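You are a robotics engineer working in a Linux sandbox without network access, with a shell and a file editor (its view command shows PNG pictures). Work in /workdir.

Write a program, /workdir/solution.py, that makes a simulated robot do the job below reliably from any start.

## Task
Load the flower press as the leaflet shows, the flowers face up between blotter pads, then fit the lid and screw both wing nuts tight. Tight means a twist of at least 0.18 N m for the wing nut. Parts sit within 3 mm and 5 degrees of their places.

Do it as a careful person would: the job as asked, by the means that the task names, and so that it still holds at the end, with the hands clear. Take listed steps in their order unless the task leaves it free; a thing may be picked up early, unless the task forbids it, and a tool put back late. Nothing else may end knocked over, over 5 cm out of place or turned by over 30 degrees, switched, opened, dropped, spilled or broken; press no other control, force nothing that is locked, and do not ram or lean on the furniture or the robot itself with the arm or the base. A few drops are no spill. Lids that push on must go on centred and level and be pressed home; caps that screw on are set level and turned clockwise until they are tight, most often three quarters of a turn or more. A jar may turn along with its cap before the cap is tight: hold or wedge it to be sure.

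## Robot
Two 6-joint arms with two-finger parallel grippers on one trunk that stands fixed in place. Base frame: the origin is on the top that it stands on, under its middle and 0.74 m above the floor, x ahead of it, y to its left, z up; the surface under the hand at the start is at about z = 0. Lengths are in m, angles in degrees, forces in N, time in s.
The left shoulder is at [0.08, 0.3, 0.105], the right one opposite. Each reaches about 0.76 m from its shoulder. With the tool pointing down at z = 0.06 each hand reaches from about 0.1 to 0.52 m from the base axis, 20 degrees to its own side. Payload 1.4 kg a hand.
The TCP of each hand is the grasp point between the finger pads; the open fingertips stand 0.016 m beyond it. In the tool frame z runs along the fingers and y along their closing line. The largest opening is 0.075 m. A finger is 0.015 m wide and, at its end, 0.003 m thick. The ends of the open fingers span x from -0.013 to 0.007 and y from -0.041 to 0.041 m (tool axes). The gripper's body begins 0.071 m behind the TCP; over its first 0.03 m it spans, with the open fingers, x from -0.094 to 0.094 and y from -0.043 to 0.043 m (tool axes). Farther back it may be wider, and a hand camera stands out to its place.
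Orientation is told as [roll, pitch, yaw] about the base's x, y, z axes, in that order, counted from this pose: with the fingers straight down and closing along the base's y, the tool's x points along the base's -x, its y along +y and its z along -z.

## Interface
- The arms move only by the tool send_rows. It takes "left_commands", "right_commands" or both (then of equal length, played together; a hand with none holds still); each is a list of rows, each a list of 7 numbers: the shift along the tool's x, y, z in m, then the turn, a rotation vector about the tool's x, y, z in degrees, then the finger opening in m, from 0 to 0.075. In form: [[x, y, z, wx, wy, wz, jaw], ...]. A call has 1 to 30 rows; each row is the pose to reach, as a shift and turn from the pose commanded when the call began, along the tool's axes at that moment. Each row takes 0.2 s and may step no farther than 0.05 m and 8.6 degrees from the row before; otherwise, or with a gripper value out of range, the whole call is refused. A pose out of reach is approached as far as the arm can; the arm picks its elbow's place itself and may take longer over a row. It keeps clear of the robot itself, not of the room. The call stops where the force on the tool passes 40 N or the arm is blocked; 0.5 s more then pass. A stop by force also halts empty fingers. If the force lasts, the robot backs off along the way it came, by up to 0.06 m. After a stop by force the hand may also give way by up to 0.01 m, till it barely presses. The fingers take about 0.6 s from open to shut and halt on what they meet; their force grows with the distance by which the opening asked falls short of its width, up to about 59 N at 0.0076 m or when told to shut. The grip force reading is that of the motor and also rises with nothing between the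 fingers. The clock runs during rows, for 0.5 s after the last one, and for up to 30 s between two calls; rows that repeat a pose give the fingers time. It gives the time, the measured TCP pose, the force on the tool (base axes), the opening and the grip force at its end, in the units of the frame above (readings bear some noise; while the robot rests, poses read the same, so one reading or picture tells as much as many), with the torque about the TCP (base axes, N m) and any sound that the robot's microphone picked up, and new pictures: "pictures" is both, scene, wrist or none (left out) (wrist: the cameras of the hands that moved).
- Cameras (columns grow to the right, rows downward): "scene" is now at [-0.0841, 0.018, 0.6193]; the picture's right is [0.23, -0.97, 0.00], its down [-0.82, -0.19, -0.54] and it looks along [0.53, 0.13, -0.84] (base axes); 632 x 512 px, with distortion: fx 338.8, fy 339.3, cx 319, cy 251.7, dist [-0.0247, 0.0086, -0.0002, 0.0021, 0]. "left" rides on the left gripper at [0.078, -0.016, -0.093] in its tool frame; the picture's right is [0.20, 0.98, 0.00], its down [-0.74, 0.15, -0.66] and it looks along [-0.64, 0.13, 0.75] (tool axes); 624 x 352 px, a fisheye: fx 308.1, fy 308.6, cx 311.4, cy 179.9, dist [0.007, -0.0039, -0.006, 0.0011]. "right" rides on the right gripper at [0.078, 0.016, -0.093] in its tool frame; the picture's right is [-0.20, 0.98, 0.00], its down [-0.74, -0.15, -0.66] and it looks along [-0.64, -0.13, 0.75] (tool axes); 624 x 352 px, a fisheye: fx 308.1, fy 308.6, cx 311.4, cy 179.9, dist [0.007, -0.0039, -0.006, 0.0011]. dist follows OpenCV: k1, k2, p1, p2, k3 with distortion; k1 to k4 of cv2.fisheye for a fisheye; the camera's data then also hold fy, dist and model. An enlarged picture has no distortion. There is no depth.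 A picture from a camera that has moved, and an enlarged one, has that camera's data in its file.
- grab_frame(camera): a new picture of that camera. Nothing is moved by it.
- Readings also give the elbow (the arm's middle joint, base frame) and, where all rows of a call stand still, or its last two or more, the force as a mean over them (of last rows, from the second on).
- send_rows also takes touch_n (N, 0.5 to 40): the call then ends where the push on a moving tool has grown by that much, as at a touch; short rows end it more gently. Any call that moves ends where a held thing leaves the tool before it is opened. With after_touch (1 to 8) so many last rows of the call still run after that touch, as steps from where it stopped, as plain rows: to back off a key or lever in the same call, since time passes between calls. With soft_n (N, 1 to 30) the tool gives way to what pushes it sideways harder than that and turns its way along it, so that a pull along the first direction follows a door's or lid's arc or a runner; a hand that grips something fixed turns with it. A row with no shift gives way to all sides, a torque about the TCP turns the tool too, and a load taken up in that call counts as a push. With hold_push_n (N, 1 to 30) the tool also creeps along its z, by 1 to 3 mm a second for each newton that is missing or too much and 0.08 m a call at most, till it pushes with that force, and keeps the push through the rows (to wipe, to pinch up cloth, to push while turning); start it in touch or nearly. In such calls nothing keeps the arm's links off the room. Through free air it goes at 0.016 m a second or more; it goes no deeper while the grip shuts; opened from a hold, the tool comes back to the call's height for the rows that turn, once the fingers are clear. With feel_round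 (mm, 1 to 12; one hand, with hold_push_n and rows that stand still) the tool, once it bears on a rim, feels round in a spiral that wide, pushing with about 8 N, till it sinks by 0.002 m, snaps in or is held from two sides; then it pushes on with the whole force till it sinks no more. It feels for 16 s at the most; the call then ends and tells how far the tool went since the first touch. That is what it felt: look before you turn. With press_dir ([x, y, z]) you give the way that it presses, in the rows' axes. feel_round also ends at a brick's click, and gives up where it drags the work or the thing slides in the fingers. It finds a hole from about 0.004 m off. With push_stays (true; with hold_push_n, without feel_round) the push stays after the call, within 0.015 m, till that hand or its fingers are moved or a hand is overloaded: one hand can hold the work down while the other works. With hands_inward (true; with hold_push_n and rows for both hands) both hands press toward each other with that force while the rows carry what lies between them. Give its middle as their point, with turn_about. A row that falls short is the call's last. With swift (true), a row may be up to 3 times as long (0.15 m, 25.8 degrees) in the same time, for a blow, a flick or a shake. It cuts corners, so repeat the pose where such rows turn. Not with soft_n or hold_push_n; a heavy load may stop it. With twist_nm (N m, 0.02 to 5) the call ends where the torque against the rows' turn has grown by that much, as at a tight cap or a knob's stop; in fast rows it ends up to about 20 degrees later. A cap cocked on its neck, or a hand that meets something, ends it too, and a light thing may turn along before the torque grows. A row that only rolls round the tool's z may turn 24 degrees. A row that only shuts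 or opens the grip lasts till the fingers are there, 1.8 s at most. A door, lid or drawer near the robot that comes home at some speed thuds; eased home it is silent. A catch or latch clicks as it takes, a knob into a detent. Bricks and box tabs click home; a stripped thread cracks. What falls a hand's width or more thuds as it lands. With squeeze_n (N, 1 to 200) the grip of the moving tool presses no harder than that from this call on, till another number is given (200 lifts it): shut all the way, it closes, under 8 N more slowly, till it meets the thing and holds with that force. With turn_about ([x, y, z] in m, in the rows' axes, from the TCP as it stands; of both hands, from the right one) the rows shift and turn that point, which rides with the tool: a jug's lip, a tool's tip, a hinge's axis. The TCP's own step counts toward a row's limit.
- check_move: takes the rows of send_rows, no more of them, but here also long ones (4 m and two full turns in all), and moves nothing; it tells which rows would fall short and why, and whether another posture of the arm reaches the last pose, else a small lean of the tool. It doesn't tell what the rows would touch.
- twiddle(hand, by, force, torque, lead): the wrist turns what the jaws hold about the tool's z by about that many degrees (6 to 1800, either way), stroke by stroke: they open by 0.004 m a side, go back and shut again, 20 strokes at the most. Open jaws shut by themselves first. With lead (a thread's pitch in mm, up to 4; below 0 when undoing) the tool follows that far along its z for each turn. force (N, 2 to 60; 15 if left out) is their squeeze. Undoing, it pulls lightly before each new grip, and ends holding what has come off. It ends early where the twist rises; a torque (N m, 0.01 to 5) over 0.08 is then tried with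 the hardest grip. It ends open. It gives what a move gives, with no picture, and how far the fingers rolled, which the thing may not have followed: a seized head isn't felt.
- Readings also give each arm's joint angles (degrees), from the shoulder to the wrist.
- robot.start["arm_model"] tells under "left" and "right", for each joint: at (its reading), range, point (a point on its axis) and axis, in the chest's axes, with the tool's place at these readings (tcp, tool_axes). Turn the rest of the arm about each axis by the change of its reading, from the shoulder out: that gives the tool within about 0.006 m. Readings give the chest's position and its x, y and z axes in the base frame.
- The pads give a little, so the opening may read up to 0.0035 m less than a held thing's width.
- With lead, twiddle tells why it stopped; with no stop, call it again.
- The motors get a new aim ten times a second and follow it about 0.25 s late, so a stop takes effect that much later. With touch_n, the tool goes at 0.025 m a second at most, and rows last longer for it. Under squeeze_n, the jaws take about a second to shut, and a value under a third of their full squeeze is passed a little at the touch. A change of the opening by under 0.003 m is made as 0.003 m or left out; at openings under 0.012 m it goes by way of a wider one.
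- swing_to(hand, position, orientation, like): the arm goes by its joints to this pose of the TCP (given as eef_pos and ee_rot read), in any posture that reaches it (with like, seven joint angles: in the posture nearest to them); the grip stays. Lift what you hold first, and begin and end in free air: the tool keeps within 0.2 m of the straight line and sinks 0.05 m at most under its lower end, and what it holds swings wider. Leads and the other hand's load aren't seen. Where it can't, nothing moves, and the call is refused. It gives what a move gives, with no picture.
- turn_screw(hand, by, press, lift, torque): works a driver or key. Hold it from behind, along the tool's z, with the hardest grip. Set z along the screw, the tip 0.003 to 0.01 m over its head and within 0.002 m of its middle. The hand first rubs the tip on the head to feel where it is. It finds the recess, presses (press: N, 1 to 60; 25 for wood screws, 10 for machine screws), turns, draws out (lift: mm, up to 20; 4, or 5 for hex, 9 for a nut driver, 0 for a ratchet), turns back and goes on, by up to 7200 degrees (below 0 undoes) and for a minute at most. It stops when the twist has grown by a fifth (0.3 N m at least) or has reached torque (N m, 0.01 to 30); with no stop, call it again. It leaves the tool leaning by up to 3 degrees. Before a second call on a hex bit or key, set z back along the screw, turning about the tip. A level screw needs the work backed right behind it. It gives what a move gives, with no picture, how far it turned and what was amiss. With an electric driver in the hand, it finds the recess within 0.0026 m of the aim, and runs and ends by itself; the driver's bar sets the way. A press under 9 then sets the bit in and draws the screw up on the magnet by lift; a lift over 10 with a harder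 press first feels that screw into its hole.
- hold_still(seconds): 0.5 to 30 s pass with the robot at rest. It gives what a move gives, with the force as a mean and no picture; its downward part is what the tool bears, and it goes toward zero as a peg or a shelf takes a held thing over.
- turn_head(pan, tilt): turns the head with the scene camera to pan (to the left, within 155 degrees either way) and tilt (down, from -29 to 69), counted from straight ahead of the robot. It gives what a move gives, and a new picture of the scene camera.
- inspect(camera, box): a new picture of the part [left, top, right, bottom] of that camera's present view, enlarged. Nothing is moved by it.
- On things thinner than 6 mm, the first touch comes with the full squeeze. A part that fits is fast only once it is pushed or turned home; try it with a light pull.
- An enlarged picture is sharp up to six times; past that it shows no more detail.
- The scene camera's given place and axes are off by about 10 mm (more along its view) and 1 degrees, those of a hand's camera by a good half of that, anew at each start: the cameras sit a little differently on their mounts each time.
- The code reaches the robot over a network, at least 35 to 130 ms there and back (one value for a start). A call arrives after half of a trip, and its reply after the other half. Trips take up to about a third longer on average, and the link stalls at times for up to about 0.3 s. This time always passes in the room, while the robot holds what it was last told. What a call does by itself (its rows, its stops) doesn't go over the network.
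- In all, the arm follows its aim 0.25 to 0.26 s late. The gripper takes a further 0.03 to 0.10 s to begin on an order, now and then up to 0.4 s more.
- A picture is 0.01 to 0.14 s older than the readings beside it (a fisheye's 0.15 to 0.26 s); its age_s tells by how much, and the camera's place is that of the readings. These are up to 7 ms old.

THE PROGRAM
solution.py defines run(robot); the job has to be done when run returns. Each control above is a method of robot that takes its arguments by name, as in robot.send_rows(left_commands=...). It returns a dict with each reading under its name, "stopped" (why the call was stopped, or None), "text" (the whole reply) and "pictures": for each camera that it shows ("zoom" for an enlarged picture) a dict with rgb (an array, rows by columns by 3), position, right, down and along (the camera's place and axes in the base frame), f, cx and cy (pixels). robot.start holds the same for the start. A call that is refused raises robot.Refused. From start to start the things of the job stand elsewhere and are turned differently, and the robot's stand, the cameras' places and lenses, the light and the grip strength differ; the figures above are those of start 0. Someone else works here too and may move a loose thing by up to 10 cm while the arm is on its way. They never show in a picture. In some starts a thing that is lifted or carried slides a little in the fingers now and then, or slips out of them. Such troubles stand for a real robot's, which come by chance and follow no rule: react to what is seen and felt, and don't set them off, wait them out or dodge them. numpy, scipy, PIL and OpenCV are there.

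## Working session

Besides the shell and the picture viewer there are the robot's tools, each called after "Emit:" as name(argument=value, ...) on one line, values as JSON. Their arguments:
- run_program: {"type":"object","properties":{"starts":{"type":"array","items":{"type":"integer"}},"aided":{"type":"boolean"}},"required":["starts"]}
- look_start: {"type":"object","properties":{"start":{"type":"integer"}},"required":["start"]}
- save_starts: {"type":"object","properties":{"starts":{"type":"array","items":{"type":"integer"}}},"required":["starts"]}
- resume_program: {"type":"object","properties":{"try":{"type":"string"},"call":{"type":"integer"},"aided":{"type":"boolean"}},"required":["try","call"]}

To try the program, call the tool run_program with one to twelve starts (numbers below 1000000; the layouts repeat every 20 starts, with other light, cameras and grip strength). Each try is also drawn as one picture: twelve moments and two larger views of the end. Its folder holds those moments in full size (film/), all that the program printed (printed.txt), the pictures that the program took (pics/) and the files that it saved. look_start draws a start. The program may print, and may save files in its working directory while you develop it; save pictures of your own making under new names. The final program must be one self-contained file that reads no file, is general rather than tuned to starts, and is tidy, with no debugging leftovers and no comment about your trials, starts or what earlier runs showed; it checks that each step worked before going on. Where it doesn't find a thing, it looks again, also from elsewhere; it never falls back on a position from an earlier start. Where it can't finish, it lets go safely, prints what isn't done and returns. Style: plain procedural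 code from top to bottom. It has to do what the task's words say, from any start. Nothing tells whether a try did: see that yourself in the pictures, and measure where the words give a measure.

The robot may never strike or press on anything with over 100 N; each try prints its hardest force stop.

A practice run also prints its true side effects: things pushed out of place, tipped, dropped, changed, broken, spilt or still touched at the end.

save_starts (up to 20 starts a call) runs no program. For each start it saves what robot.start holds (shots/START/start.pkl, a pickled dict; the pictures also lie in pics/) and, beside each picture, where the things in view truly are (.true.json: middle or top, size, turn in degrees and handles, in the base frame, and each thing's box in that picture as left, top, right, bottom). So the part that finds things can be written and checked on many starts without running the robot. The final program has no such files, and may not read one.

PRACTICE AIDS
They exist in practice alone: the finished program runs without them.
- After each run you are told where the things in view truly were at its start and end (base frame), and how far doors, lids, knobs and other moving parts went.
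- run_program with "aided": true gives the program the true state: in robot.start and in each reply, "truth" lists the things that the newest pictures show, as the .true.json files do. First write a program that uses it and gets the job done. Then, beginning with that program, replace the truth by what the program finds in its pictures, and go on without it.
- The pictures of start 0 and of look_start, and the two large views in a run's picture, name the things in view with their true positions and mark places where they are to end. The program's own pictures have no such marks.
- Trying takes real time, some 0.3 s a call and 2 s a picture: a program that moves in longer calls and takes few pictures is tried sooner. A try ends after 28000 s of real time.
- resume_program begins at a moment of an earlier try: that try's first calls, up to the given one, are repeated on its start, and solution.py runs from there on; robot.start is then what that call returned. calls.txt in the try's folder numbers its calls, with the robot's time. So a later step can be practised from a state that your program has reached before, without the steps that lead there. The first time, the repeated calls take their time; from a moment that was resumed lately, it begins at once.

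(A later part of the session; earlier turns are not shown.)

Emit:
run_program(starts=[3,8,10,11,13,14,15,19,6,16,18,7], aided=true)

```text
start 3: the program ran to its end; ended at 2189 s after 914 calls; force stops 0; side effects: none; picture: runs/034_start3/film.png
truly, at the start (base frame, m): press base middle [0.327, 0.12, 0.052], turned -90.0 degrees; blotter pad middle [0.191, 0.36, 0.019], turned -90.0 degrees; yellow chrysanthemum head middle [0.257, -0.043, 0.013], turned 159.0 degrees; yellow chrysanthemum head middle [0.319, -0.234, 0.011], turned 140.0 degrees; yellow chrysanthemum head middle [0.447, -0.123, 0.013], turned 46.0 degrees; blotter pad middle [0.275, 0.36, 0.019], turned -90.0 degrees; purple aster head middle [0.237, -0.113, 0.013], turned -39.0 degrees; purple aster head middle [0.317, -0.045, 0.013], turned 8.0 degrees; purple aster head middle [0.412, -0.193, 0.013], turned 55.0 degrees; blotter pad middle [0.359, 0.36, 0.019], turned -90.0 degrees; pink daisy head middle [0.229, -0.184, 0.013], turned -146.0 degrees; pink daisy head middle [0.322, -0.117, 0.013], turned 149.0 degrees; pink daisy head middle [0.402, -0.049, 0.013], turned -164.0 degrees; blotter pad middle [0.443, 0.36, 0.019], turned -90.0 degrees; press lid middle [0.439, 0.12, 0.014], turned -90.0 degrees; wing nut middle [0.217, 0.17, 0.017], turned -110.0 degrees
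truly, at the end (base frame, m): press base middle [0.325, 0.119, 0.052], turned -92.0 degrees; blotter pad middle [0.324, 0.118, 0.071], turned 87.0 degrees; yellow chrysanthemum head middle [0.326, 0.168, 0.034], turned 134.0 degrees; yellow chrysanthemum head middle [0.324, 0.121, 0.034], turned 43.0 degrees; yellow chrysanthemum head middle [0.321, 0.072, 0.034], turned 74.0 degrees; blotter pad middle [0.325, 0.119, 0.056], turned -92.0 degrees; purple aster head middle [0.323, 0.072, 0.049], turned 16.0 degrees; purple aster head middle [0.327, 0.167, 0.049], turned -98.0 degrees; purple aster head middle [0.325, 0.118, 0.049], turned 69.0 degrees; blotter pad middle [0.326, 0.118, 0.042], turned -93.0 degrees; pink daisy head middle [0.326, 0.118, 0.064], turned -167.0 degrees; pink daisy head middle [0.323, 0.071, 0.064], turned 130.0 degrees; pink daisy head middle [0.326, 0.167, 0.064], turned -172.0 degrees; blotter pad middle [0.324, 0.12, 0.027], turned -92.0 degrees; press lid middle [0.324, 0.12, 0.08], turned -92.0 degrees; wing nut middle [0.322, 0.036, 0.095], turned -15.0 degrees
The press is loaded and both wing nuts are tight.

start 8: the program ran to its end; ended at 854 s after 360 calls; force stops 0; side effects: none; picture: runs/034_start8/film.png
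truly, at the start (base frame, m): press base middle [0.327, 0.12, 0.052], turned -90.0 degrees; blotter pad middle [0.191, 0.36, 0.019], turned -90.0 degrees; yellow chrysanthemum head middle [0.257, -0.024, 0.013], turned -18.0 degrees; yellow chrysanthemum head middle [0.491, -0.204, 0.009], turned -90.0 degrees; yellow chrysanthemum head middle [0.407, -0.121, 0.013], turned -86.0 degrees; blotter pad middle [0.275, 0.36, 0.019], turned -90.0 degrees; purple aster head middle [0.478, -0.141, 0.013], turned -85.0 degrees; purple aster head middle [0.317, -0.045, 0.013], turned 8.0 degrees; purple aster head middle [0.403, -0.241, 0.009], turned 8.0 degrees; blotter pad middle [0.359, 0.36, 0.019], turned -90.0 degrees; pink daisy head middle [0.375, -0.183, 0.013], turned -76.0 degrees; pink daisy head middle [0.322, -0.117, 0.013], turned 149.0 degrees; pink daisy head middle [0.402, -0.049, 0.013], turned -164.0 degrees; blotter pad middle [0.443, 0.36, 0.019], turned -90.0 degrees; press lid middle [0.439, 0.12, 0.014], turned -90.0 degrees; wing nut middle [0.217, 0.17, 0.017], turned -110.0 degrees
truly, at the end (base frame, m): press base middle [0.327, 0.12, 0.052], turned -90.0 degrees; blotter pad middle [0.191, 0.36, 0.019], turned -90.0 degrees; yellow chrysanthemum head middle [0.328, 0.168, 0.035], turned -45.0 degrees; yellow chrysanthemum head middle [0.491, -0.204, 0.009], turned -90.0 degrees; yellow chrysanthemum head middle [0.379, -0.104, 0.013], turned -73.0 degrees; blotter pad middle [0.275, 0.36, 0.019], turned -90.0 degrees; purple aster head middle [0.478, -0.141, 0.013], turned -85.0 degrees; purple aster head middle [0.317, -0.045, 0.013], turned 8.0 degrees; purple aster head middle [0.403, -0.241, 0.009], turned 8.0 degrees; blotter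 pad middle [0.359, 0.36, 0.019], turned -90.0 degrees; pink daisy head middle [0.375, -0.183, 0.013], turned -76.0 degrees; pink daisy head middle [0.322, -0.117, 0.013], turned 149.0 degrees; pink daisy head middle [0.402, -0.049, 0.013], turned -164.0 degrees; blotter pad middle [0.328, 0.119, 0.027], turned -90.0 degrees; press lid middle [0.439, 0.12, 0.014], turned -90.0 degrees; wing nut middle [0.217, 0.17, 0.017], turned -110.0 degrees
Stopped: the yellow flowers could not all be laid. Not done: the yellow flowers, the pad under the purple flowers, the purple flowers, the pad under the pink flowers, the pink flowers, the top pad, the lid, the wing nuts, the last check.

start 10: the program ran to its end; ended at 1750 s after 701 calls; force stops 0; side effects: none; picture: runs/034_start10/film.png
truly, at the start (base frame, m): press base middle [0.327, 0.12, 0.052], turned -90.0 degrees; blotter pad middle [0.191, 0.36, 0.019], turned -90.0 degrees; yellow chrysanthemum head middle [0.184, 0.008, 0.013], turned 10.0 degrees; yellow chrysanthemum head middle [0.319, -0.218, 0.013], turned -19.0 degrees; yellow chrysanthemum head middle [0.322, -0.122, 0.013], turned -89.0 degrees; blotter pad middle [0.275, 0.36, 0.019], turned -90.0 degrees; purple aster head middle [0.209, -0.126, 0.013], turned -105.0 degrees; purple aster head middle [0.351, -0.026, 0.013], turned 96.0 degrees; purple aster head middle [0.487, -0.215, 0.011], turned -129.0 degrees; blotter pad middle [0.359, 0.36, 0.019], turned -90.0 degrees; pink daisy head middle [0.418, -0.178, 0.013], turned 129.0 degrees; pink daisy head middle [0.216, -0.052, 0.013], turned 103.0 degrees; pink daisy head middle [0.434, -0.076, 0.013], turned -77.0 degrees; blotter pad middle [0.443, 0.36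, 0.019], turned -90.0 degrees; press lid middle [0.439, 0.12, 0.014], turned -90.0 degrees; wing nut middle [0.217, 0.17, 0.017], turned -110.0 degrees
truly, at the end (base frame, m): press base middle [0.327, 0.109, 0.052], turned -93.0 degrees; blotter pad middle [0.328, 0.109, 0.071], turned 87.0 degrees; yellow chrysanthemum head middle [0.33, 0.158, 0.034], turned -17.0 degrees; yellow chrysanthemum head middle [0.325, 0.062, 0.034], turned -91.0 degrees; blotter pad middle [0.327, 0.11, 0.056], turned -93.0 degrees; purple aster head middle [0.326, 0.061, 0.049], turned -39.0 degrees; purple aster head middle [0.33, 0.156, 0.049], turned 131.0 degrees; blotter pad middle [0.328, 0.109, 0.042], turned -93.0 degrees; pink daisy head middle [0.327, 0.108, 0.064], turned -174.0 degrees; pink daisy head middle [0.325, 0.062, 0.064], turned -139.0 degrees; blotter pad middle [0.328, 0.109, 0.027], turned -92.0 degrees; press lid middle [0.328, 0.109, 0.08], turned -93.0 degrees; wing nut middle [0.323, 0.026, 0.095], turned -151.0 degrees; wing nut middle [0.33, 0.192, 0.095], turned 54.0 degrees; press board middle [0.317, 0.12, 0.008], turned -90.0 degrees; yellow t-shirt middle [0.279, -0.373, 0.032], its own corners (two of the hem, then the upper outer ends) [[0.275, -0.294, 0.001], [0.283, -0.366, 0.001], [0.181, -0.422, 0.001], [0.356, -0.318, 0.001]], the middle of its top edge [0.257, -0.457, 0.005], 20% lying open
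The press is loaded and both wing nuts are tight.

start 11: the program ran to its end; ended at 1857 s after 780 calls; force stops 0; side effects: none; picture: runs/034_start11/film.png
truly, at the start (base frame, m): press base middle [0.327, 0.12, 0.052], turned -90.0 degrees; blotter pad middle [0.191, 0.36, 0.019], turned -90.0 degrees; yellow chrysanthemum head middle [0.226, 0.0, 0.013], turned 104.0 degrees; yellow chrysanthemum head middle [0.341, -0.212, 0.013], turned 9.0 degrees; yellow chrysanthemum head middle [0.275, -0.232, 0.012], turned -160.0 degrees; blotter pad middle [0.275, 0.36, 0.019], turned -90.0 degrees; purple aster head middle [0.229, -0.062, 0.013], turned -142.0 degrees; purple aster head middle [0.322, -0.073, 0.013], turned -90.0 degrees; purple aster head middle [0.447, -0.182, 0.013], turned 65.0 degrees; blotter pad middle [0.359, 0.36, 0.019], turned -90.0 degrees; pink daisy head middle [0.212, -0.205, 0.013], turned -15.0 degrees; pink daisy head middle [0.141, 0.011, 0.009], turned 28.0 degrees; pink daisy head middle [0.454, -0.023, 0.013], turned 115.0 degrees; blotter pad middle [0.443, 0.36, 0.019], turned -90.0 degrees; press lid middle [0.439, 0.12, 0.014], turned -90.0 degrees; wing nut middle [0.217, 0.17, 0.017], turned -110.0 degrees
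truly, at the end (base frame, m): press base middle [0.327, 0.126, 0.052], turned -89.0 degrees; blotter pad middle [0.328, 0.124, 0.071], turned 91.0 degrees; yellow chrysanthemum head middle [0.327, 0.174, 0.034], turned 78.0 degrees; yellow chrysanthemum head middle [0.327, 0.128, 0.034], turned 19.0 degrees; yellow chrysanthemum head middle [0.328, 0.079, 0.034], turned 162.0 degrees; blotter pad middle [0.328, 0.125, 0.056], turned -89.0 degrees; purple aster head middle [0.326, 0.173, 0.049], turned -166.0 degrees; purple aster head middle [0.328, 0.077, 0.049], turned -43.0 degrees; purple aster head middle [0.328, 0.127, 0.049], turned 48.0 degrees; blotter pad middle [0.327, 0.125, 0.042], turned -88.0 degrees; pink daisy head middle [0.328, 0.126, 0.064], turned 15.0 degrees; pink daisy head middle [0.326, 0.172, 0.064], turned -73.0 degrees; pink daisy head middle [0.33, 0.077, 0.063], turned 90.0 degrees; blotter pad middle [0.327, 0.126, 0.027], turned -89.0 degrees; press lid middle [0.328, 0.125, 0.08], turned -89.0 degrees; wing nut middle [0.329, 0.043, 0.094], turned 168.0 degrees
The press is loaded and both wing nuts are tight.

start 13: the program ran to its end; ended at 1744 s after 681 calls; force stops 0; side effects: none; picture: runs/034_start13/film.png
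truly, at the start (base frame, m): press base middle [0.327, 0.12, 0.052], turned -90.0 degrees; blotter pad middle [0.191, 0.36, 0.019], turned -90.0 degrees; yellow chrysanthemum head middle [0.213, -0.008, 0.013], turned -34.0 degrees; yellow chrysanthemum head middle [0.35, -0.204, 0.013], turned -107.0 degrees; yellow chrysanthemum head middle [0.274, -0.211, 0.013], turned 12.0 degrees; blotter pad middle [0.275, 0.36, 0.019], turned -90.0 degrees; purple aster head middle [0.237, -0.113, 0.013], turned -39.0 degrees; purple aster head middle [0.317, -0.045, 0.013], turned 8.0 degrees; purple aster head middle [0.489, -0.123, 0.01], turned -172.0 degrees; blotter pad middle [0.359, 0.36, 0.019], turned -90.0 degrees; pink daisy head middle [0.21, -0.234, 0.011], turned -92.0 degrees; pink daisy head middle [0.339, -0.132, 0.013], turned -120.0 degrees; pink daisy head middle [0.404, -0.028, 0.013], turned -74.0 degrees; blotter pad middle [0.443, 0.36, 0.019], turned -90.0 degrees; press lid middle [0.439, 0.12, 0.014], turned -90.0 degrees; wing nut middle [0.217, 0.17, 0.017], turned -110.0 degrees
truly, at the end (base frame, m): press base middle [0.325, 0.12, 0.052], turned -94.0 degrees; blotter pad middle [0.325, 0.119, 0.072], turned 86.0 degrees; yellow chrysanthemum head middle [0.328, 0.167, 0.034], turned -79.0 degrees; yellow chrysanthemum head middle [0.324, 0.122, 0.034], turned 169.0 degrees; yellow chrysanthemum head middle [0.321, 0.075, 0.034], turned 13.0 degrees; blotter pad middle [0.326, 0.121, 0.057], turned -94.0 degrees; purple aster head middle [0.32, 0.073, 0.049], turned 14.0 degrees; purple aster head middle [0.371, 0.049, 0.021], turned 126.0 degrees; purple aster head middle [0.286, 0.087, 0.049], turned -76.0 degrees; blotter pad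 middle [0.325, 0.121, 0.042], turned -93.0 degrees; pink daisy head middle [0.321, 0.072, 0.064], turned -155.0 degrees; pink daisy head middle [0.251, 0.129, 0.013], turned -12.0 degrees; blotter pad middle [0.324, 0.121, 0.027], turned -94.0 degrees; press lid middle [0.324, 0.12, 0.081], turned -94.0 degrees; wing nut middle [0.319, 0.037, 0.095], turned -148.0 degrees; wing nut middle [0.33, 0.203, 0.096], turned 67.0 degrees
The press is loaded and both wing nuts are tight.

start 14: the program ran to its end; ended at 784 s after 323 calls; force stops 0; side effects: none; picture: runs/034_start14/film.png
truly, at the start (base frame, m): press base middle [0.327, 0.12, 0.052], turned -90.0 degrees; blotter pad middle [0.191, 0.36, 0.019], turned -90.0 degrees; yellow chrysanthemum head middle [0.232, -0.041, 0.013], turned -180.0 degrees; yellow chrysanthemum head middle [0.344, -0.216, 0.013], turned 115.0 degrees; yellow chrysanthemum head middle [0.473, -0.147, 0.013], turned 6.0 degrees; blotter pad middle [0.275, 0.36, 0.019], turned -90.0 degrees; purple aster head middle [0.217, -0.092, 0.013], turned -1.0 degrees; purple aster head middle [0.309, -0.026, 0.013], turned 169.0 degrees; purple aster head middle [0.47, -0.229, 0.013], turned 130.0 degrees; blotter pad middle [0.359, 0.36, 0.019], turned -90.0 degrees; pink daisy head middle [0.216, -0.174, 0.013], turned 96.0 degrees; pink daisy head middle [0.394, -0.139, 0.013], turned 25.0 degrees; pink daisy head middle [0.43, -0.043, 0.013], turned 22.0 degrees; blotter pad middle [0.443, 0.36, 0.019], turned -90.0 degrees; press lid middle [0.439, 0.12, 0.014], turned -90.0 degrees; wing nut middle [0.217, 0.17, 0.017], turned -110.0 degrees
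truly, at the end (base frame, m): press base middle [0.325, 0.121, 0.052], turned -89.0 degrees; blotter pad middle [0.191, 0.36, 0.019], turned -90.0 degrees; yellow chrysanthemum head middle [0.326, 0.17, 0.035], turned 91.0 degrees; yellow chrysanthemum head middle [0.326, 0.12, 0.035], turned 128.0 degrees; yellow chrysanthemum head middle [0.328, 0.072, 0.035], turned 77.0 degrees; blotter pad middle [0.275, 0.36, 0.019], turned -90.0 degrees; purple aster head middle [0.217, -0.092, 0.013], turned -1.0 degrees; purple aster head middle [0.309, -0.026, 0.013], turned 169.0 degrees; purple aster head middle [0.47, -0.229, 0.013], turned 130.0 degrees; blotter pad middle [0.326, 0.121, 0.042], turned -89.0 degrees; pink daisy head middle [0.216, -0.174, 0.013], turned 96.0 degrees; pink daisy head middle [0.394, -0.139, 0.013], turned 25.0 degrees; pink daisy head middle [0.43, -0.043, 0.013], turned 22.0 degrees; blotter pad middle [0.326, 0.12, 0.027], turned -89.0 degrees; press lid middle [0.439, 0.12, 0.014], turned -90.0 degrees; wing nut middle [0.217, 0.17, 0.017], turned -110.0 degrees
Stopped: the purple flowers could not all be laid. Not done: the purple flowers, the pad under the pink flowers, the pink flowers, the top pad, the lid, the wing nuts, the last check.

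start 15: the program ran to its end; ended at 1872 s after 755 calls; force stops 0; side effects: none; picture: runs/034_start15/film.png
truly, at the start (base frame, m): press base middle [0.327, 0.12, 0.052], turned -90.0 degrees; blotter pad middle [0.191, 0.36, 0.019], turned -90.0 degrees; yellow chrysanthemum head middle [0.171, -0.012, 0.013], turned -117.0 degrees; yellow chrysanthemum head middle [0.372, -0.198, 0.013], turned -67.0 degrees; yellow chrysanthemum head middle [0.407, -0.121, 0.013], turned -86.0 degrees; blotter pad middle [0.275, 0.36, 0.019], turned -90.0 degrees; purple aster head middle [0.237, -0.113, 0.013], turned -39.0 degrees; purple aster head middle [0.318, -0.098, 0.013], turned 44.0 degrees; purple aster head middle [0.464, -0.235, 0.011], turned 26.0 degrees; blotter pad middle [0.359, 0.36, 0.019], turned -90.0 degrees; pink daisy head middle [0.207, -0.184, 0.013], turned 26.0 degrees; pink daisy head middle [0.492, -0.157, 0.009], turned 26.0 degrees; pink daisy head middle [0.402, -0.049, 0.013], turned -164.0 degrees; blotter pad middle [0.443, 0.36, 0.019], turned -90.0 degrees; press lid middle [0.439, 0.12, 0.014], turned -90.0 degrees; wing nut middle [0.202, 0.179, 0.017], turned -12.0 degrees
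truly, at the end (base frame, m): press base middle [0.327, 0.121, 0.052], turned -93.0 degrees; blotter pad middle [0.326, 0.12, 0.071], turned 87.0 degrees; yellow chrysanthemum head middle [0.33, 0.17, 0.034], turned -138.0 degrees; yellow chrysanthemum head middle [0.326, 0.121, 0.034], turned -78.0 degrees; yellow chrysanthemum head middle [0.324, 0.074, 0.034], turned -75.0 degrees; blotter pad middle [0.327, 0.12, 0.056], turned -93.0 degrees; purple aster head middle [0.328, 0.168, 0.049], turned 12.0 degrees; purple aster head middle [0.324, 0.073, 0.049], turned 118.0 degrees; purple aster head middle [0.327, 0.12, 0.049], turned -18.0 degrees; blotter pad middle [0.327, 0.119, 0.042], turned -93.0 degrees; pink daisy head middle [0.324, 0.072, 0.064], turned 43.0 degrees; pink daisy head middle [0.327, 0.12, 0.064], turned 43.0 degrees; pink daisy head middle [0.329, 0.168, 0.064], turned -161.0 degrees; blotter pad middle [0.326, 0.121, 0.027], turned -93.0 degrees; press lid middle [0.326, 0.12, 0.08], turned -93.0 degrees; wing nut middle [0.322, 0.038, 0.095], turned 31.0 degrees
The press is loaded and both wing nuts are tight.

start 19: the program ran to its end; ended at 2174 s after 897 calls; force stops 0; side effects: none; picture: runs/034_start19/film.png
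truly, at the start (base frame, m): press base middle [0.327, 0.12, 0.052], turned -90.0 degrees; blotter pad middle [0.191, 0.36, 0.019], turned -90.0 degrees; yellow chrysanthemum head middle [0.183, -0.016, 0.013], turned 121.0 degrees; yellow chrysanthemum head middle [0.227, -0.244, 0.008], turned -173.0 degrees; yellow chrysanthemum head middle [0.402, -0.179, 0.013], turned 6.0 degrees; blotter pad middle [0.275, 0.36, 0.019], turned -90.0 degrees; purple aster head middle [0.332, -0.182, 0.013], turned 137.0 degrees; purple aster head middle [0.343, -0.071, 0.013], turned 84.0 degrees; purple aster head middle [0.486, -0.166, 0.011], turned -132.0 degrees; blotter pad middle [0.359, 0.36, 0.019], turned -90.0 degrees; pink daisy head middle [0.226, -0.143, 0.013], turned 162.0 degrees; pink daisy head middle [0.248, -0.021, 0.013], turned -3.0 degrees; pink daisy head middle [0.42, -0.027, 0.013], turned 62.0 degrees; blotter pad middle [0.443, 0.36, 0.019], turned -90.0 degrees; press lid middle [0.439, 0.12, 0.014], turned -90.0 degrees; wing nut middle [0.217, 0.17, 0.017], turned -110.0 degrees
truly, at the end (base frame, m): press base middle [0.33, 0.116, 0.052], turned -95.0 degrees; blotter pad middle [0.331, 0.117, 0.071], turned 85.0 degrees; yellow chrysanthemum head middle [0.335, 0.164, 0.034], turned 93.0 degrees; yellow chrysanthemum head middle [0.326, 0.068, 0.034], turned 132.0 degrees; yellow chrysanthemum head middle [0.33, 0.116, 0.034], turned 10.0 degrees; blotter pad middle [0.332, 0.116, 0.056], turned -95.0 degrees; purple aster head middle [0.327, 0.069, 0.049], turned -142.0 degrees; purple aster head middle [0.335, 0.165, 0.049], turned 130.0 degrees; purple aster head middle [0.33, 0.116, 0.049], turned -94.0 degrees; blotter pad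 middle [0.33, 0.115, 0.042], turned -95.0 degrees; pink daisy head middle [0.328, 0.069, 0.064], turned -108.0 degrees; pink daisy head middle [0.336, 0.164, 0.064], turned -20.0 degrees; pink daisy head middle [0.332, 0.116, 0.064], turned 167.0 degrees; blotter pad middle [0.331, 0.115, 0.027], turned -95.0 degrees; press lid middle [0.332, 0.115, 0.08], turned -95.0 degrees; wing nut middle [0.324, 0.033, 0.095], turned -153.0 degrees
The press is loaded and both wing nuts are tight.

start 6: the program ran to its end; ended at 2045 s after 848 calls; force stops 0; side effects: none; picture: runs/034_start6/film.png
truly, at the start (base frame, m): press base middle [0.372, 0.141, 0.052], turned 110.0 degrees; blotter pad middle [0.241, 0.41, 0.019], turned -90.0 degrees; yellow chrysanthemum head middle [0.498, -0.06, 0.013], turned -3.0 degrees; yellow chrysanthemum head middle [0.396, -0.136, 0.013], turned -145.0 degrees; yellow chrysanthemum head middle [0.295, -0.127, 0.013], turned 176.0 degrees; blotter pad middle [0.325, 0.41, 0.019], turned -90.0 degrees; purple aster head middle [0.278, -0.056, 0.013], turned -88.0 degrees; purple aster head middle [0.382, -0.035, 0.013], turned -108.0 degrees; purple aster head middle [0.492, -0.186, 0.01], turned 24.0 degrees; blotter pad middle [0.409, 0.41, 0.019], turned -90.0 degrees; pink daisy head middle [0.221, 0.024, 0.013], turned -87.0 degrees; pink daisy head middle [0.27, -0.187, 0.01], turned 85.0 degrees; pink daisy head middle [0.44, -0.04, 0.013], turned -101.0 degrees; blotter pad middle [0.493, 0.41, 0.019], turned -90.0 degrees; press lid middle [0.489, 0.17, 0.014], turned -90.0 degrees; wing nut middle [0.267, 0.22, 0.017], turned -110.0 degrees
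truly, at the end (base frame, m): press base middle [0.374, 0.142, 0.052], turned 106.0 degrees; blotter pad middle [0.373, 0.14, 0.071], turned -74.0 degrees; yellow chrysanthemum head middle [0.36, 0.188, 0.034], turned 12.0 degrees; yellow chrysanthemum head middle [0.374, 0.142, 0.034], turned -148.0 degrees; yellow chrysanthemum head middle [0.387, 0.096, 0.034], turned 62.0 degrees; blotter pad middle [0.374, 0.141, 0.057], turned -74.0 degrees; purple aster head middle [0.361, 0.187, 0.049], turned -84.0 degrees; purple aster head middle [0.387, 0.095, 0.049], turned -176.0 degrees; purple aster head middle [0.376, 0.142, 0.049], turned 139.0 degrees; blotter pad middle [0.375, 0.141, 0.042], turned -74.0 degrees; pink daisy head middle [0.361, 0.187, 0.064], turned -101.0 degrees; pink daisy head middle [0.373, 0.142, 0.064], turned 32.0 degrees; pink daisy head middle [0.386, 0.096, 0.064], turned 121.0 degrees; blotter pad middle [0.374, 0.141, 0.027], turned -74.0 degrees; press lid middle [0.374, 0.14, 0.08], turned -75.0 degrees; wing nut middle [0.352, 0.222, 0.095], turned 66.0 degrees
The press is loaded and both wing nuts are tight.

start 16: the program ran to its end; ended at 1881 s after 789 calls; force stops 0; side effects: none; picture: runs/034_start16/film.png
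truly, at the start (base frame, m): press base middle [0.377, 0.22, 0.052], turned -90.0 degrees; blotter pad middle [0.241, 0.46, 0.019], turned -90.0 degrees; yellow chrysanthemum head middle [0.293, 0.005, 0.013], turned 41.0 degrees; yellow chrysanthemum head middle [0.354, -0.1, 0.013], turned -13.0 degrees; yellow chrysanthemum head middle [0.524, -0.121, 0.013], turned 0.0 degrees; blotter pad middle [0.325, 0.46, 0.019], turned -90.0 degrees; purple aster head middle [0.52, -0.058, 0.013], turned 119.0 degrees; purple aster head middle [0.367, 0.055, 0.013], turned 8.0 degrees; purple aster head middle [0.434, -0.081, 0.013], turned -87.0 degrees; blotter pad middle [0.409, 0.46, 0.019], turned -90.0 degrees; pink daisy head middle [0.28, -0.06, 0.013], turned -157.0 degrees; pink daisy head middle [0.262, -0.14, 0.009], turned 143.0 degrees; pink daisy head middle [0.459, 0.04, 0.013], turned -114.0 degrees; blotter pad middle [0.493, 0.46, 0.019], turned -90.0 degrees; press lid middle [0.489, 0.22, 0.014], turned -90.0 degrees; wing nut middle [0.284, 0.288, 0.017], turned 118.0 degrees
truly, at the end (base frame, m): press base middle [0.376, 0.219, 0.052], turned -93.0 degrees; blotter pad middle [0.377, 0.22, 0.071], turned 87.0 degrees; yellow chrysanthemum head middle [0.378, 0.269, 0.034], turned 1.0 degrees; yellow chrysanthemum head middle [0.373, 0.173, 0.034], turned 42.0 degrees; yellow chrysanthemum head middle [0.376, 0.219, 0.034], turned 4.0 degrees; blotter pad middle [0.377, 0.22, 0.056], turned -93.0 degrees; purple aster head middle [0.376, 0.219, 0.049], turned 138.0 degrees; purple aster head middle [0.379, 0.266, 0.049], turned -49.0 degrees; purple aster head middle [0.372, 0.172, 0.049], turned -80.0 degrees; blotter pad middle [0.377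, 0.218, 0.042], turned -93.0 degrees; pink daisy head middle [0.379, 0.269, 0.064], turned 169.0 degrees; pink daisy head middle [0.377, 0.22, 0.064], turned 132.0 degrees; pink daisy head middle [0.375, 0.173, 0.064], turned -97.0 degrees; blotter pad middle [0.376, 0.219, 0.027], turned -94.0 degrees; press lid middle [0.378, 0.22, 0.08], turned -93.0 degrees; wing nut middle [0.372, 0.136, 0.095], turned -7.0 degrees
The press is loaded and both wing nuts are tight.

start 18: the program ran to its end; ended at 2117 s after 871 calls; force stops 0; side effects: none; picture: runs/034_start18/film.png
truly, at the start (base frame, m): press base middle [0.377, 0.12, 0.052], turned -90.0 degrees; blotter pad middle [0.241, 0.36, 0.019], turned -90.0 degrees; yellow chrysanthemum head middle [0.404, -0.111, 0.013], turned 1.0 degrees; yellow chrysanthemum head middle [0.53, -0.13, 0.013], turned -9.0 degrees; yellow chrysanthemum head middle [0.457, -0.121, 0.013], turned -86.0 degrees; blotter pad middle [0.325, 0.36, 0.019], turned -90.0 degrees; purple aster head middle [0.322, -0.121, 0.013], turned -10.0 degrees; purple aster head middle [0.367, -0.045, 0.013], turned 8.0 degrees; purple aster head middle [0.456, -0.208, 0.013], turned -159.0 degrees; blotter pad middle [0.409, 0.36, 0.019], turned -90.0 degrees; pink daisy head middle [0.383, -0.234, 0.011], turned 10.0 degrees; pink daisy head middle [0.222, -0.004, 0.013], turned 138.0 degrees; pink daisy head middle [0.492, -0.068, 0.013], turned 180.0 degrees; blotter pad middle [0.493, 0.36, 0.019], turned -90.0 degrees; press lid middle [0.489, 0.12, 0.014], turned -90.0 degrees; wing nut middle [0.267, 0.17, 0.017], turned -110.0 degrees
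truly, at the end (base frame, m): press base middle [0.378, 0.126, 0.052], turned -93.0 degrees; blotter pad middle [0.379, 0.127, 0.071], turned -93.0 degrees; yellow chrysanthemum head middle [0.382, 0.175, 0.034], turned -18.0 degrees; yellow chrysanthemum head middle [0.379, 0.126, 0.034], turned -15.0 degrees; yellow chrysanthemum head middle [0.376, 0.079, 0.034], turned -74.0 degrees; blotter pad middle [0.378, 0.127, 0.056], turned -93.0 degrees; purple aster head middle [0.376, 0.08, 0.049], turned -95.0 degrees; purple aster head middle [0.38, 0.174, 0.049], turned 50.0 degrees; purple aster head middle [0.378, 0.127, 0.049], turned -167.0 degrees; blotter pad middle [0.378, 0.127, 0.042], turned -93.0 degrees; pink daisy head middle [0.379, 0.128, 0.064], turned -48.0 degrees; pink daisy head middle [0.381, 0.174, 0.064], turned 86.0 degrees; pink daisy head middle [0.375, 0.079, 0.064], turned 68.0 degrees; blotter pad middle [0.379, 0.126, 0.027], turned -93.0 degrees; press lid middle [0.38, 0.125, 0.08], turned 87.0 degrees; wing nut middle [0.374, 0.043, 0.095], turned -145.0 degrees
The press is loaded and both wing nuts are tight.

start 7: the program ran to its end; ended at 2129 s after 884 calls; force stops 0; side effects: press aster0 broken; picture: runs/034_start7/film.png
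truly, at the start (base frame, m): press base middle [0.335, 0.102, 0.052], turned -91.0 degrees; blotter pad middle [0.191, 0.36, 0.019], turned -90.0 degrees; yellow chrysanthemum head middle [0.163, 0.003, 0.013], turned 13.0 degrees; yellow chrysanthemum head middle [0.293, -0.242, 0.009], turned -174.0 degrees; yellow chrysanthemum head middle [0.457, -0.132, 0.013], turned 89.0 degrees; blotter pad middle [0.275, 0.36, 0.019], turned -90.0 degrees; purple aster head middle [0.358, -0.241, 0.009], turned 91.0 degrees; purple aster head middle [0.317, -0.045, 0.013], turned 8.0 degrees; purple aster head middle [0.473, -0.189, 0.013], turned 156.0 degrees; blotter pad middle [0.359, 0.36, 0.019], turned -90.0 degrees; pink daisy head middle [0.255, -0.053, 0.013], turned -22.0 degrees; pink daisy head middle [0.289, -0.118, 0.013], turned -136.0 degrees; pink daisy head middle [0.448, -0.058, 0.013], turned -28.0 degrees; blotter pad middle [0.443, 0.36, 0.019], turned -90.0 degrees; press lid middle [0.439, 0.12, 0.014], turned -90.0 degrees; wing nut middle [0.204, 0.154, 0.017], turned 84.0 degrees
truly, at the end (base frame, m): press base middle [0.335, 0.102, 0.052], turned -93.0 degrees; blotter pad middle [0.336, 0.101, 0.071], turned 87.0 degrees; yellow chrysanthemum head middle [0.334, 0.151, 0.034], turned -8.0 degrees; yellow chrysanthemum head middle [0.333, 0.103, 0.034], turned 150.0 degrees; yellow chrysanthemum head middle [0.331, 0.052, 0.034], turned 43.0 degrees; blotter pad middle [0.335, 0.101, 0.056], turned -93.0 degrees; purple aster head middle [0.331, 0.054, 0.049], turned -95.0 degrees; purple aster head middle [0.335, 0.15, 0.049], turned -82.0 degrees; purple aster head middle [0.333, 0.101, 0.049], turned -138.0 degrees; blotter pad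 middle [0.334, 0.101, 0.042], turned -93.0 degrees; pink daisy head middle [0.338, 0.15, 0.064], turned -49.0 degrees; pink daisy head middle [0.332, 0.054, 0.064], turned -58.0 degrees; pink daisy head middle [0.335, 0.102, 0.064], turned -47.0 degrees; blotter pad middle [0.334, 0.102, 0.027], turned -93.0 degrees; press lid middle [0.336, 0.103, 0.08], turned -93.0 degrees; wing nut middle [0.331, 0.019, 0.095], turned 26.0 degrees
The press is loaded and both wing nuts are tight.
```

```bash
cd /workdir; sed -n '/CHECKPOINT lid/,$p' runs/034_start13/dbg.txt | grep -E "TRUE|MISHAP|turned False" | sed -E 's/base \[[^]]*\] -?[0-9.]+//; s/ z[0-9]+\]/]/g; s/ [0-9]+s\]/]/; s/NUT.*//; s/TRUE //; s/after //; s/ t[0-9]+ //' | cut -c1-160 | head -24
```

```text
[566] turned False 179 z 88.3 0.0128 [0.0, -0.6, 1.2] [-0.04, 0.1, -0.13] [334.73 200.64  91.18]
[580] turned False 181 z 87.8 0.013 [0.7, 0.3, -0.5] [-0.03, 0.06, -0.15] [337.26 201.59  91.55]
[594] -1 z 87.3 False   pi-6,-74t180 pi-12,48t46 [-1,0] pu69,47t47 ye-47,0 ye-2,0 ye45,1 [-1,0] pu34,-35 pu48,-1 [-1,1] pi48,0 [1,1] [1,0] 
[605] .grip   pi-6,-74t180 pi-12,48t45 [-1,-1] pu69,47t44 ye-47,0 ye-2,0 ye45,0 [-1,0] pu34,-36 pu48,-1 [-1,1] pi48,0 [1,1] [1,0] 
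[610] .turn   pi-6,-74t180 pi-12,48t43 [-1,-1] pu69,47t43 ye-47,0 ye-2,-1 ye45,0 [-1,0] pu34,-36t1 pu48,-1 [-1,1] pi48,0t1 [1,0] [1,-1] 
[612] 1 z 86.7 False   pi-6,-74t180 pi-12,48t43 [-1,-1] pu69,47t43 ye-47,0 ye-2,-1 ye45,0 [-1,0] pu34,-36t1 pu48,-1 [-1,1] pi48,0t1 [1,0] [1,-1] 
[621] .grip   pi-5,-74t180 pu69,49t42 pi-13,48t43 [-1,-1] ye-47,0 ye-2,0 ye45,0 [-1,0] pu35,-35t1 pu48,0 [-1,1] pi48,1 [1,0] [1,-1] 
[626] .turn   pi-5,-74t180 pi-13,48t42 pu68,50t41 [-1,0] ye-47,1 ye-2,0 ye45,0 [-1,0] pu36,-35 pu48,0 [-1,1] pi48,1 [1,1] [1,0] 
[628] -1 z 86.8 False   pi-5,-74t180 pi-13,48t42 pu68,50t41 [-1,0] ye-47,1 ye-2,0 ye45,0 [-1,0] pu36,-35 pu48,0 [-1,1] pi48,1 [1,1] [1,0] 
[637] .grip   pi-5,-74t180 pi-13,48t42 pu68,50t41 [-1,-1] ye-47,1 ye-2,0 ye45,0 [-1,0] pu36,-36 pu48,0 [-1,1] pi48,1 [1,1] [0,0] 
[639] turned False 180 z 86.7 0.0128 [1.5, 0.8, 2.6] [-0.19, -0.03, -0.12] [328.53  35.01  89.1 ]
[640] .stop   pi-5,-74t180 pi-13,49t41 pu68,50t40 [-1,0] ye-47,1 ye-2,0 ye45,0 [-1,0] pu36,-36 pu48,0 [-1,1] pi48,1t1 [1,1] [1,0] 
[648] .wound   pi-5,-74t180 pi-13,49t41 pu68,50t40 [-1,0] ye-47,1 ye-2,0 ye45,0 [-1,0] pu36,-36 pu48,0 [-1,1] pi48,1t1 [1,1] [1,0] 
[651] .turn   pi-5,-74t180 pi-13,49t41 pu68,50t40 [-1,0] ye-47,1 ye-2,0 ye45,0 [-1,0] pu36,-36 pu48,0 [-1,1] pi48,1 [1,1] [1,0] 
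[653] 1 z 86.7 True   pi-5,-74t180 pi-13,49t41 pu68,50t40 [-1,0] ye-47,1 ye-2,0 ye45,0 [-1,0] pu36,-36 pu48,0 [-1,1] pi48,1 [1,1] [1,0] 
[664] .grip   pi-5,-74t180 pi-13,49t40 pu68,50t40 [-1,-1] ye-47,1 ye-2,0 ye45,0 [-1,0] pu36,-36 pu48,0 [-1,1] pi48,1 [1,1] [1,0] 
[666] turned False 179 z 86.8 0.013 [-1.7, 0.8, 1.3] [-0.13, -0.28, 0.01] [339.25 201.59  90.31]
[667] .stop   pi-4,-74t180 pi-12,49t39 pu68,51t37 [-1,-1] ye-47,0 ye-2,-1 ye45,0 [-1,0] pu36,-37 pu47,-2 [-1,1] pi48,-1 [1,0] [0,0] 
[672] .wound   pi-4,-74t180 pi-12,49t39 pu68,51t37 [-1,-1] ye-47,0 ye-2,-1 ye45,0 [-1,0] pu36,-37 pu47,-2 [-1,1] pi48,-1 [1,0] [0,-1] 
[675] .turn   pi-4,-74t180 pi-12,49t39 pu68,51t37 [-1,-1] ye-47,0 ye-2,-1 ye45,-1 [-1,0] pu36,-37 pu47,-2 [-1,1] pi48,-1 [1,0] [0,-1] 
[677] -1 z 86.8 True   pi-4,-74t180 pi-12,49t39 pu68,51t37 [-1,-1] ye-47,0 ye-2,-1 ye45,-1 [-1,0] pu36,-37 pu47,-2 [-1,1] pi48,-1 [1,0] [0,-1] 
[681] end   pi-4,-74t180 pi-12,49t39 pu68,51t37 [-1,-1] ye-47,0 ye-2,-1 ye45,-1 [-1,0] pu36,-37 pu47,-2 [-1,1] pi48,-1 [1,0] [0,-1] 
```

```bash
cd /workdir && ls runs | tail -20 && wc -l src/*.py
```

```text
032_start10
032_start15
033_start0
033_start10
033_start14
033_start15
033_start7
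033_start8
034_start10
034_start11
034_start13
034_start14
034_start15
034_start16
034_start18
034_start19
034_start3
034_start6
034_start7
034_start8
    56 src/00_head.py
    80 src/10_geom.py
   353 src/20_arm.py
   138 src/30_cam.py
   158 src/40_edges.py
   190 src/45_small.py
   215 src/50_calib.py
   248 src/55_bench.py
   233 src/60_slabs.py
   206 src/70_flowers.py
   352 src/80_nuts.py
    61 src/90_run.py
  2290 total
```

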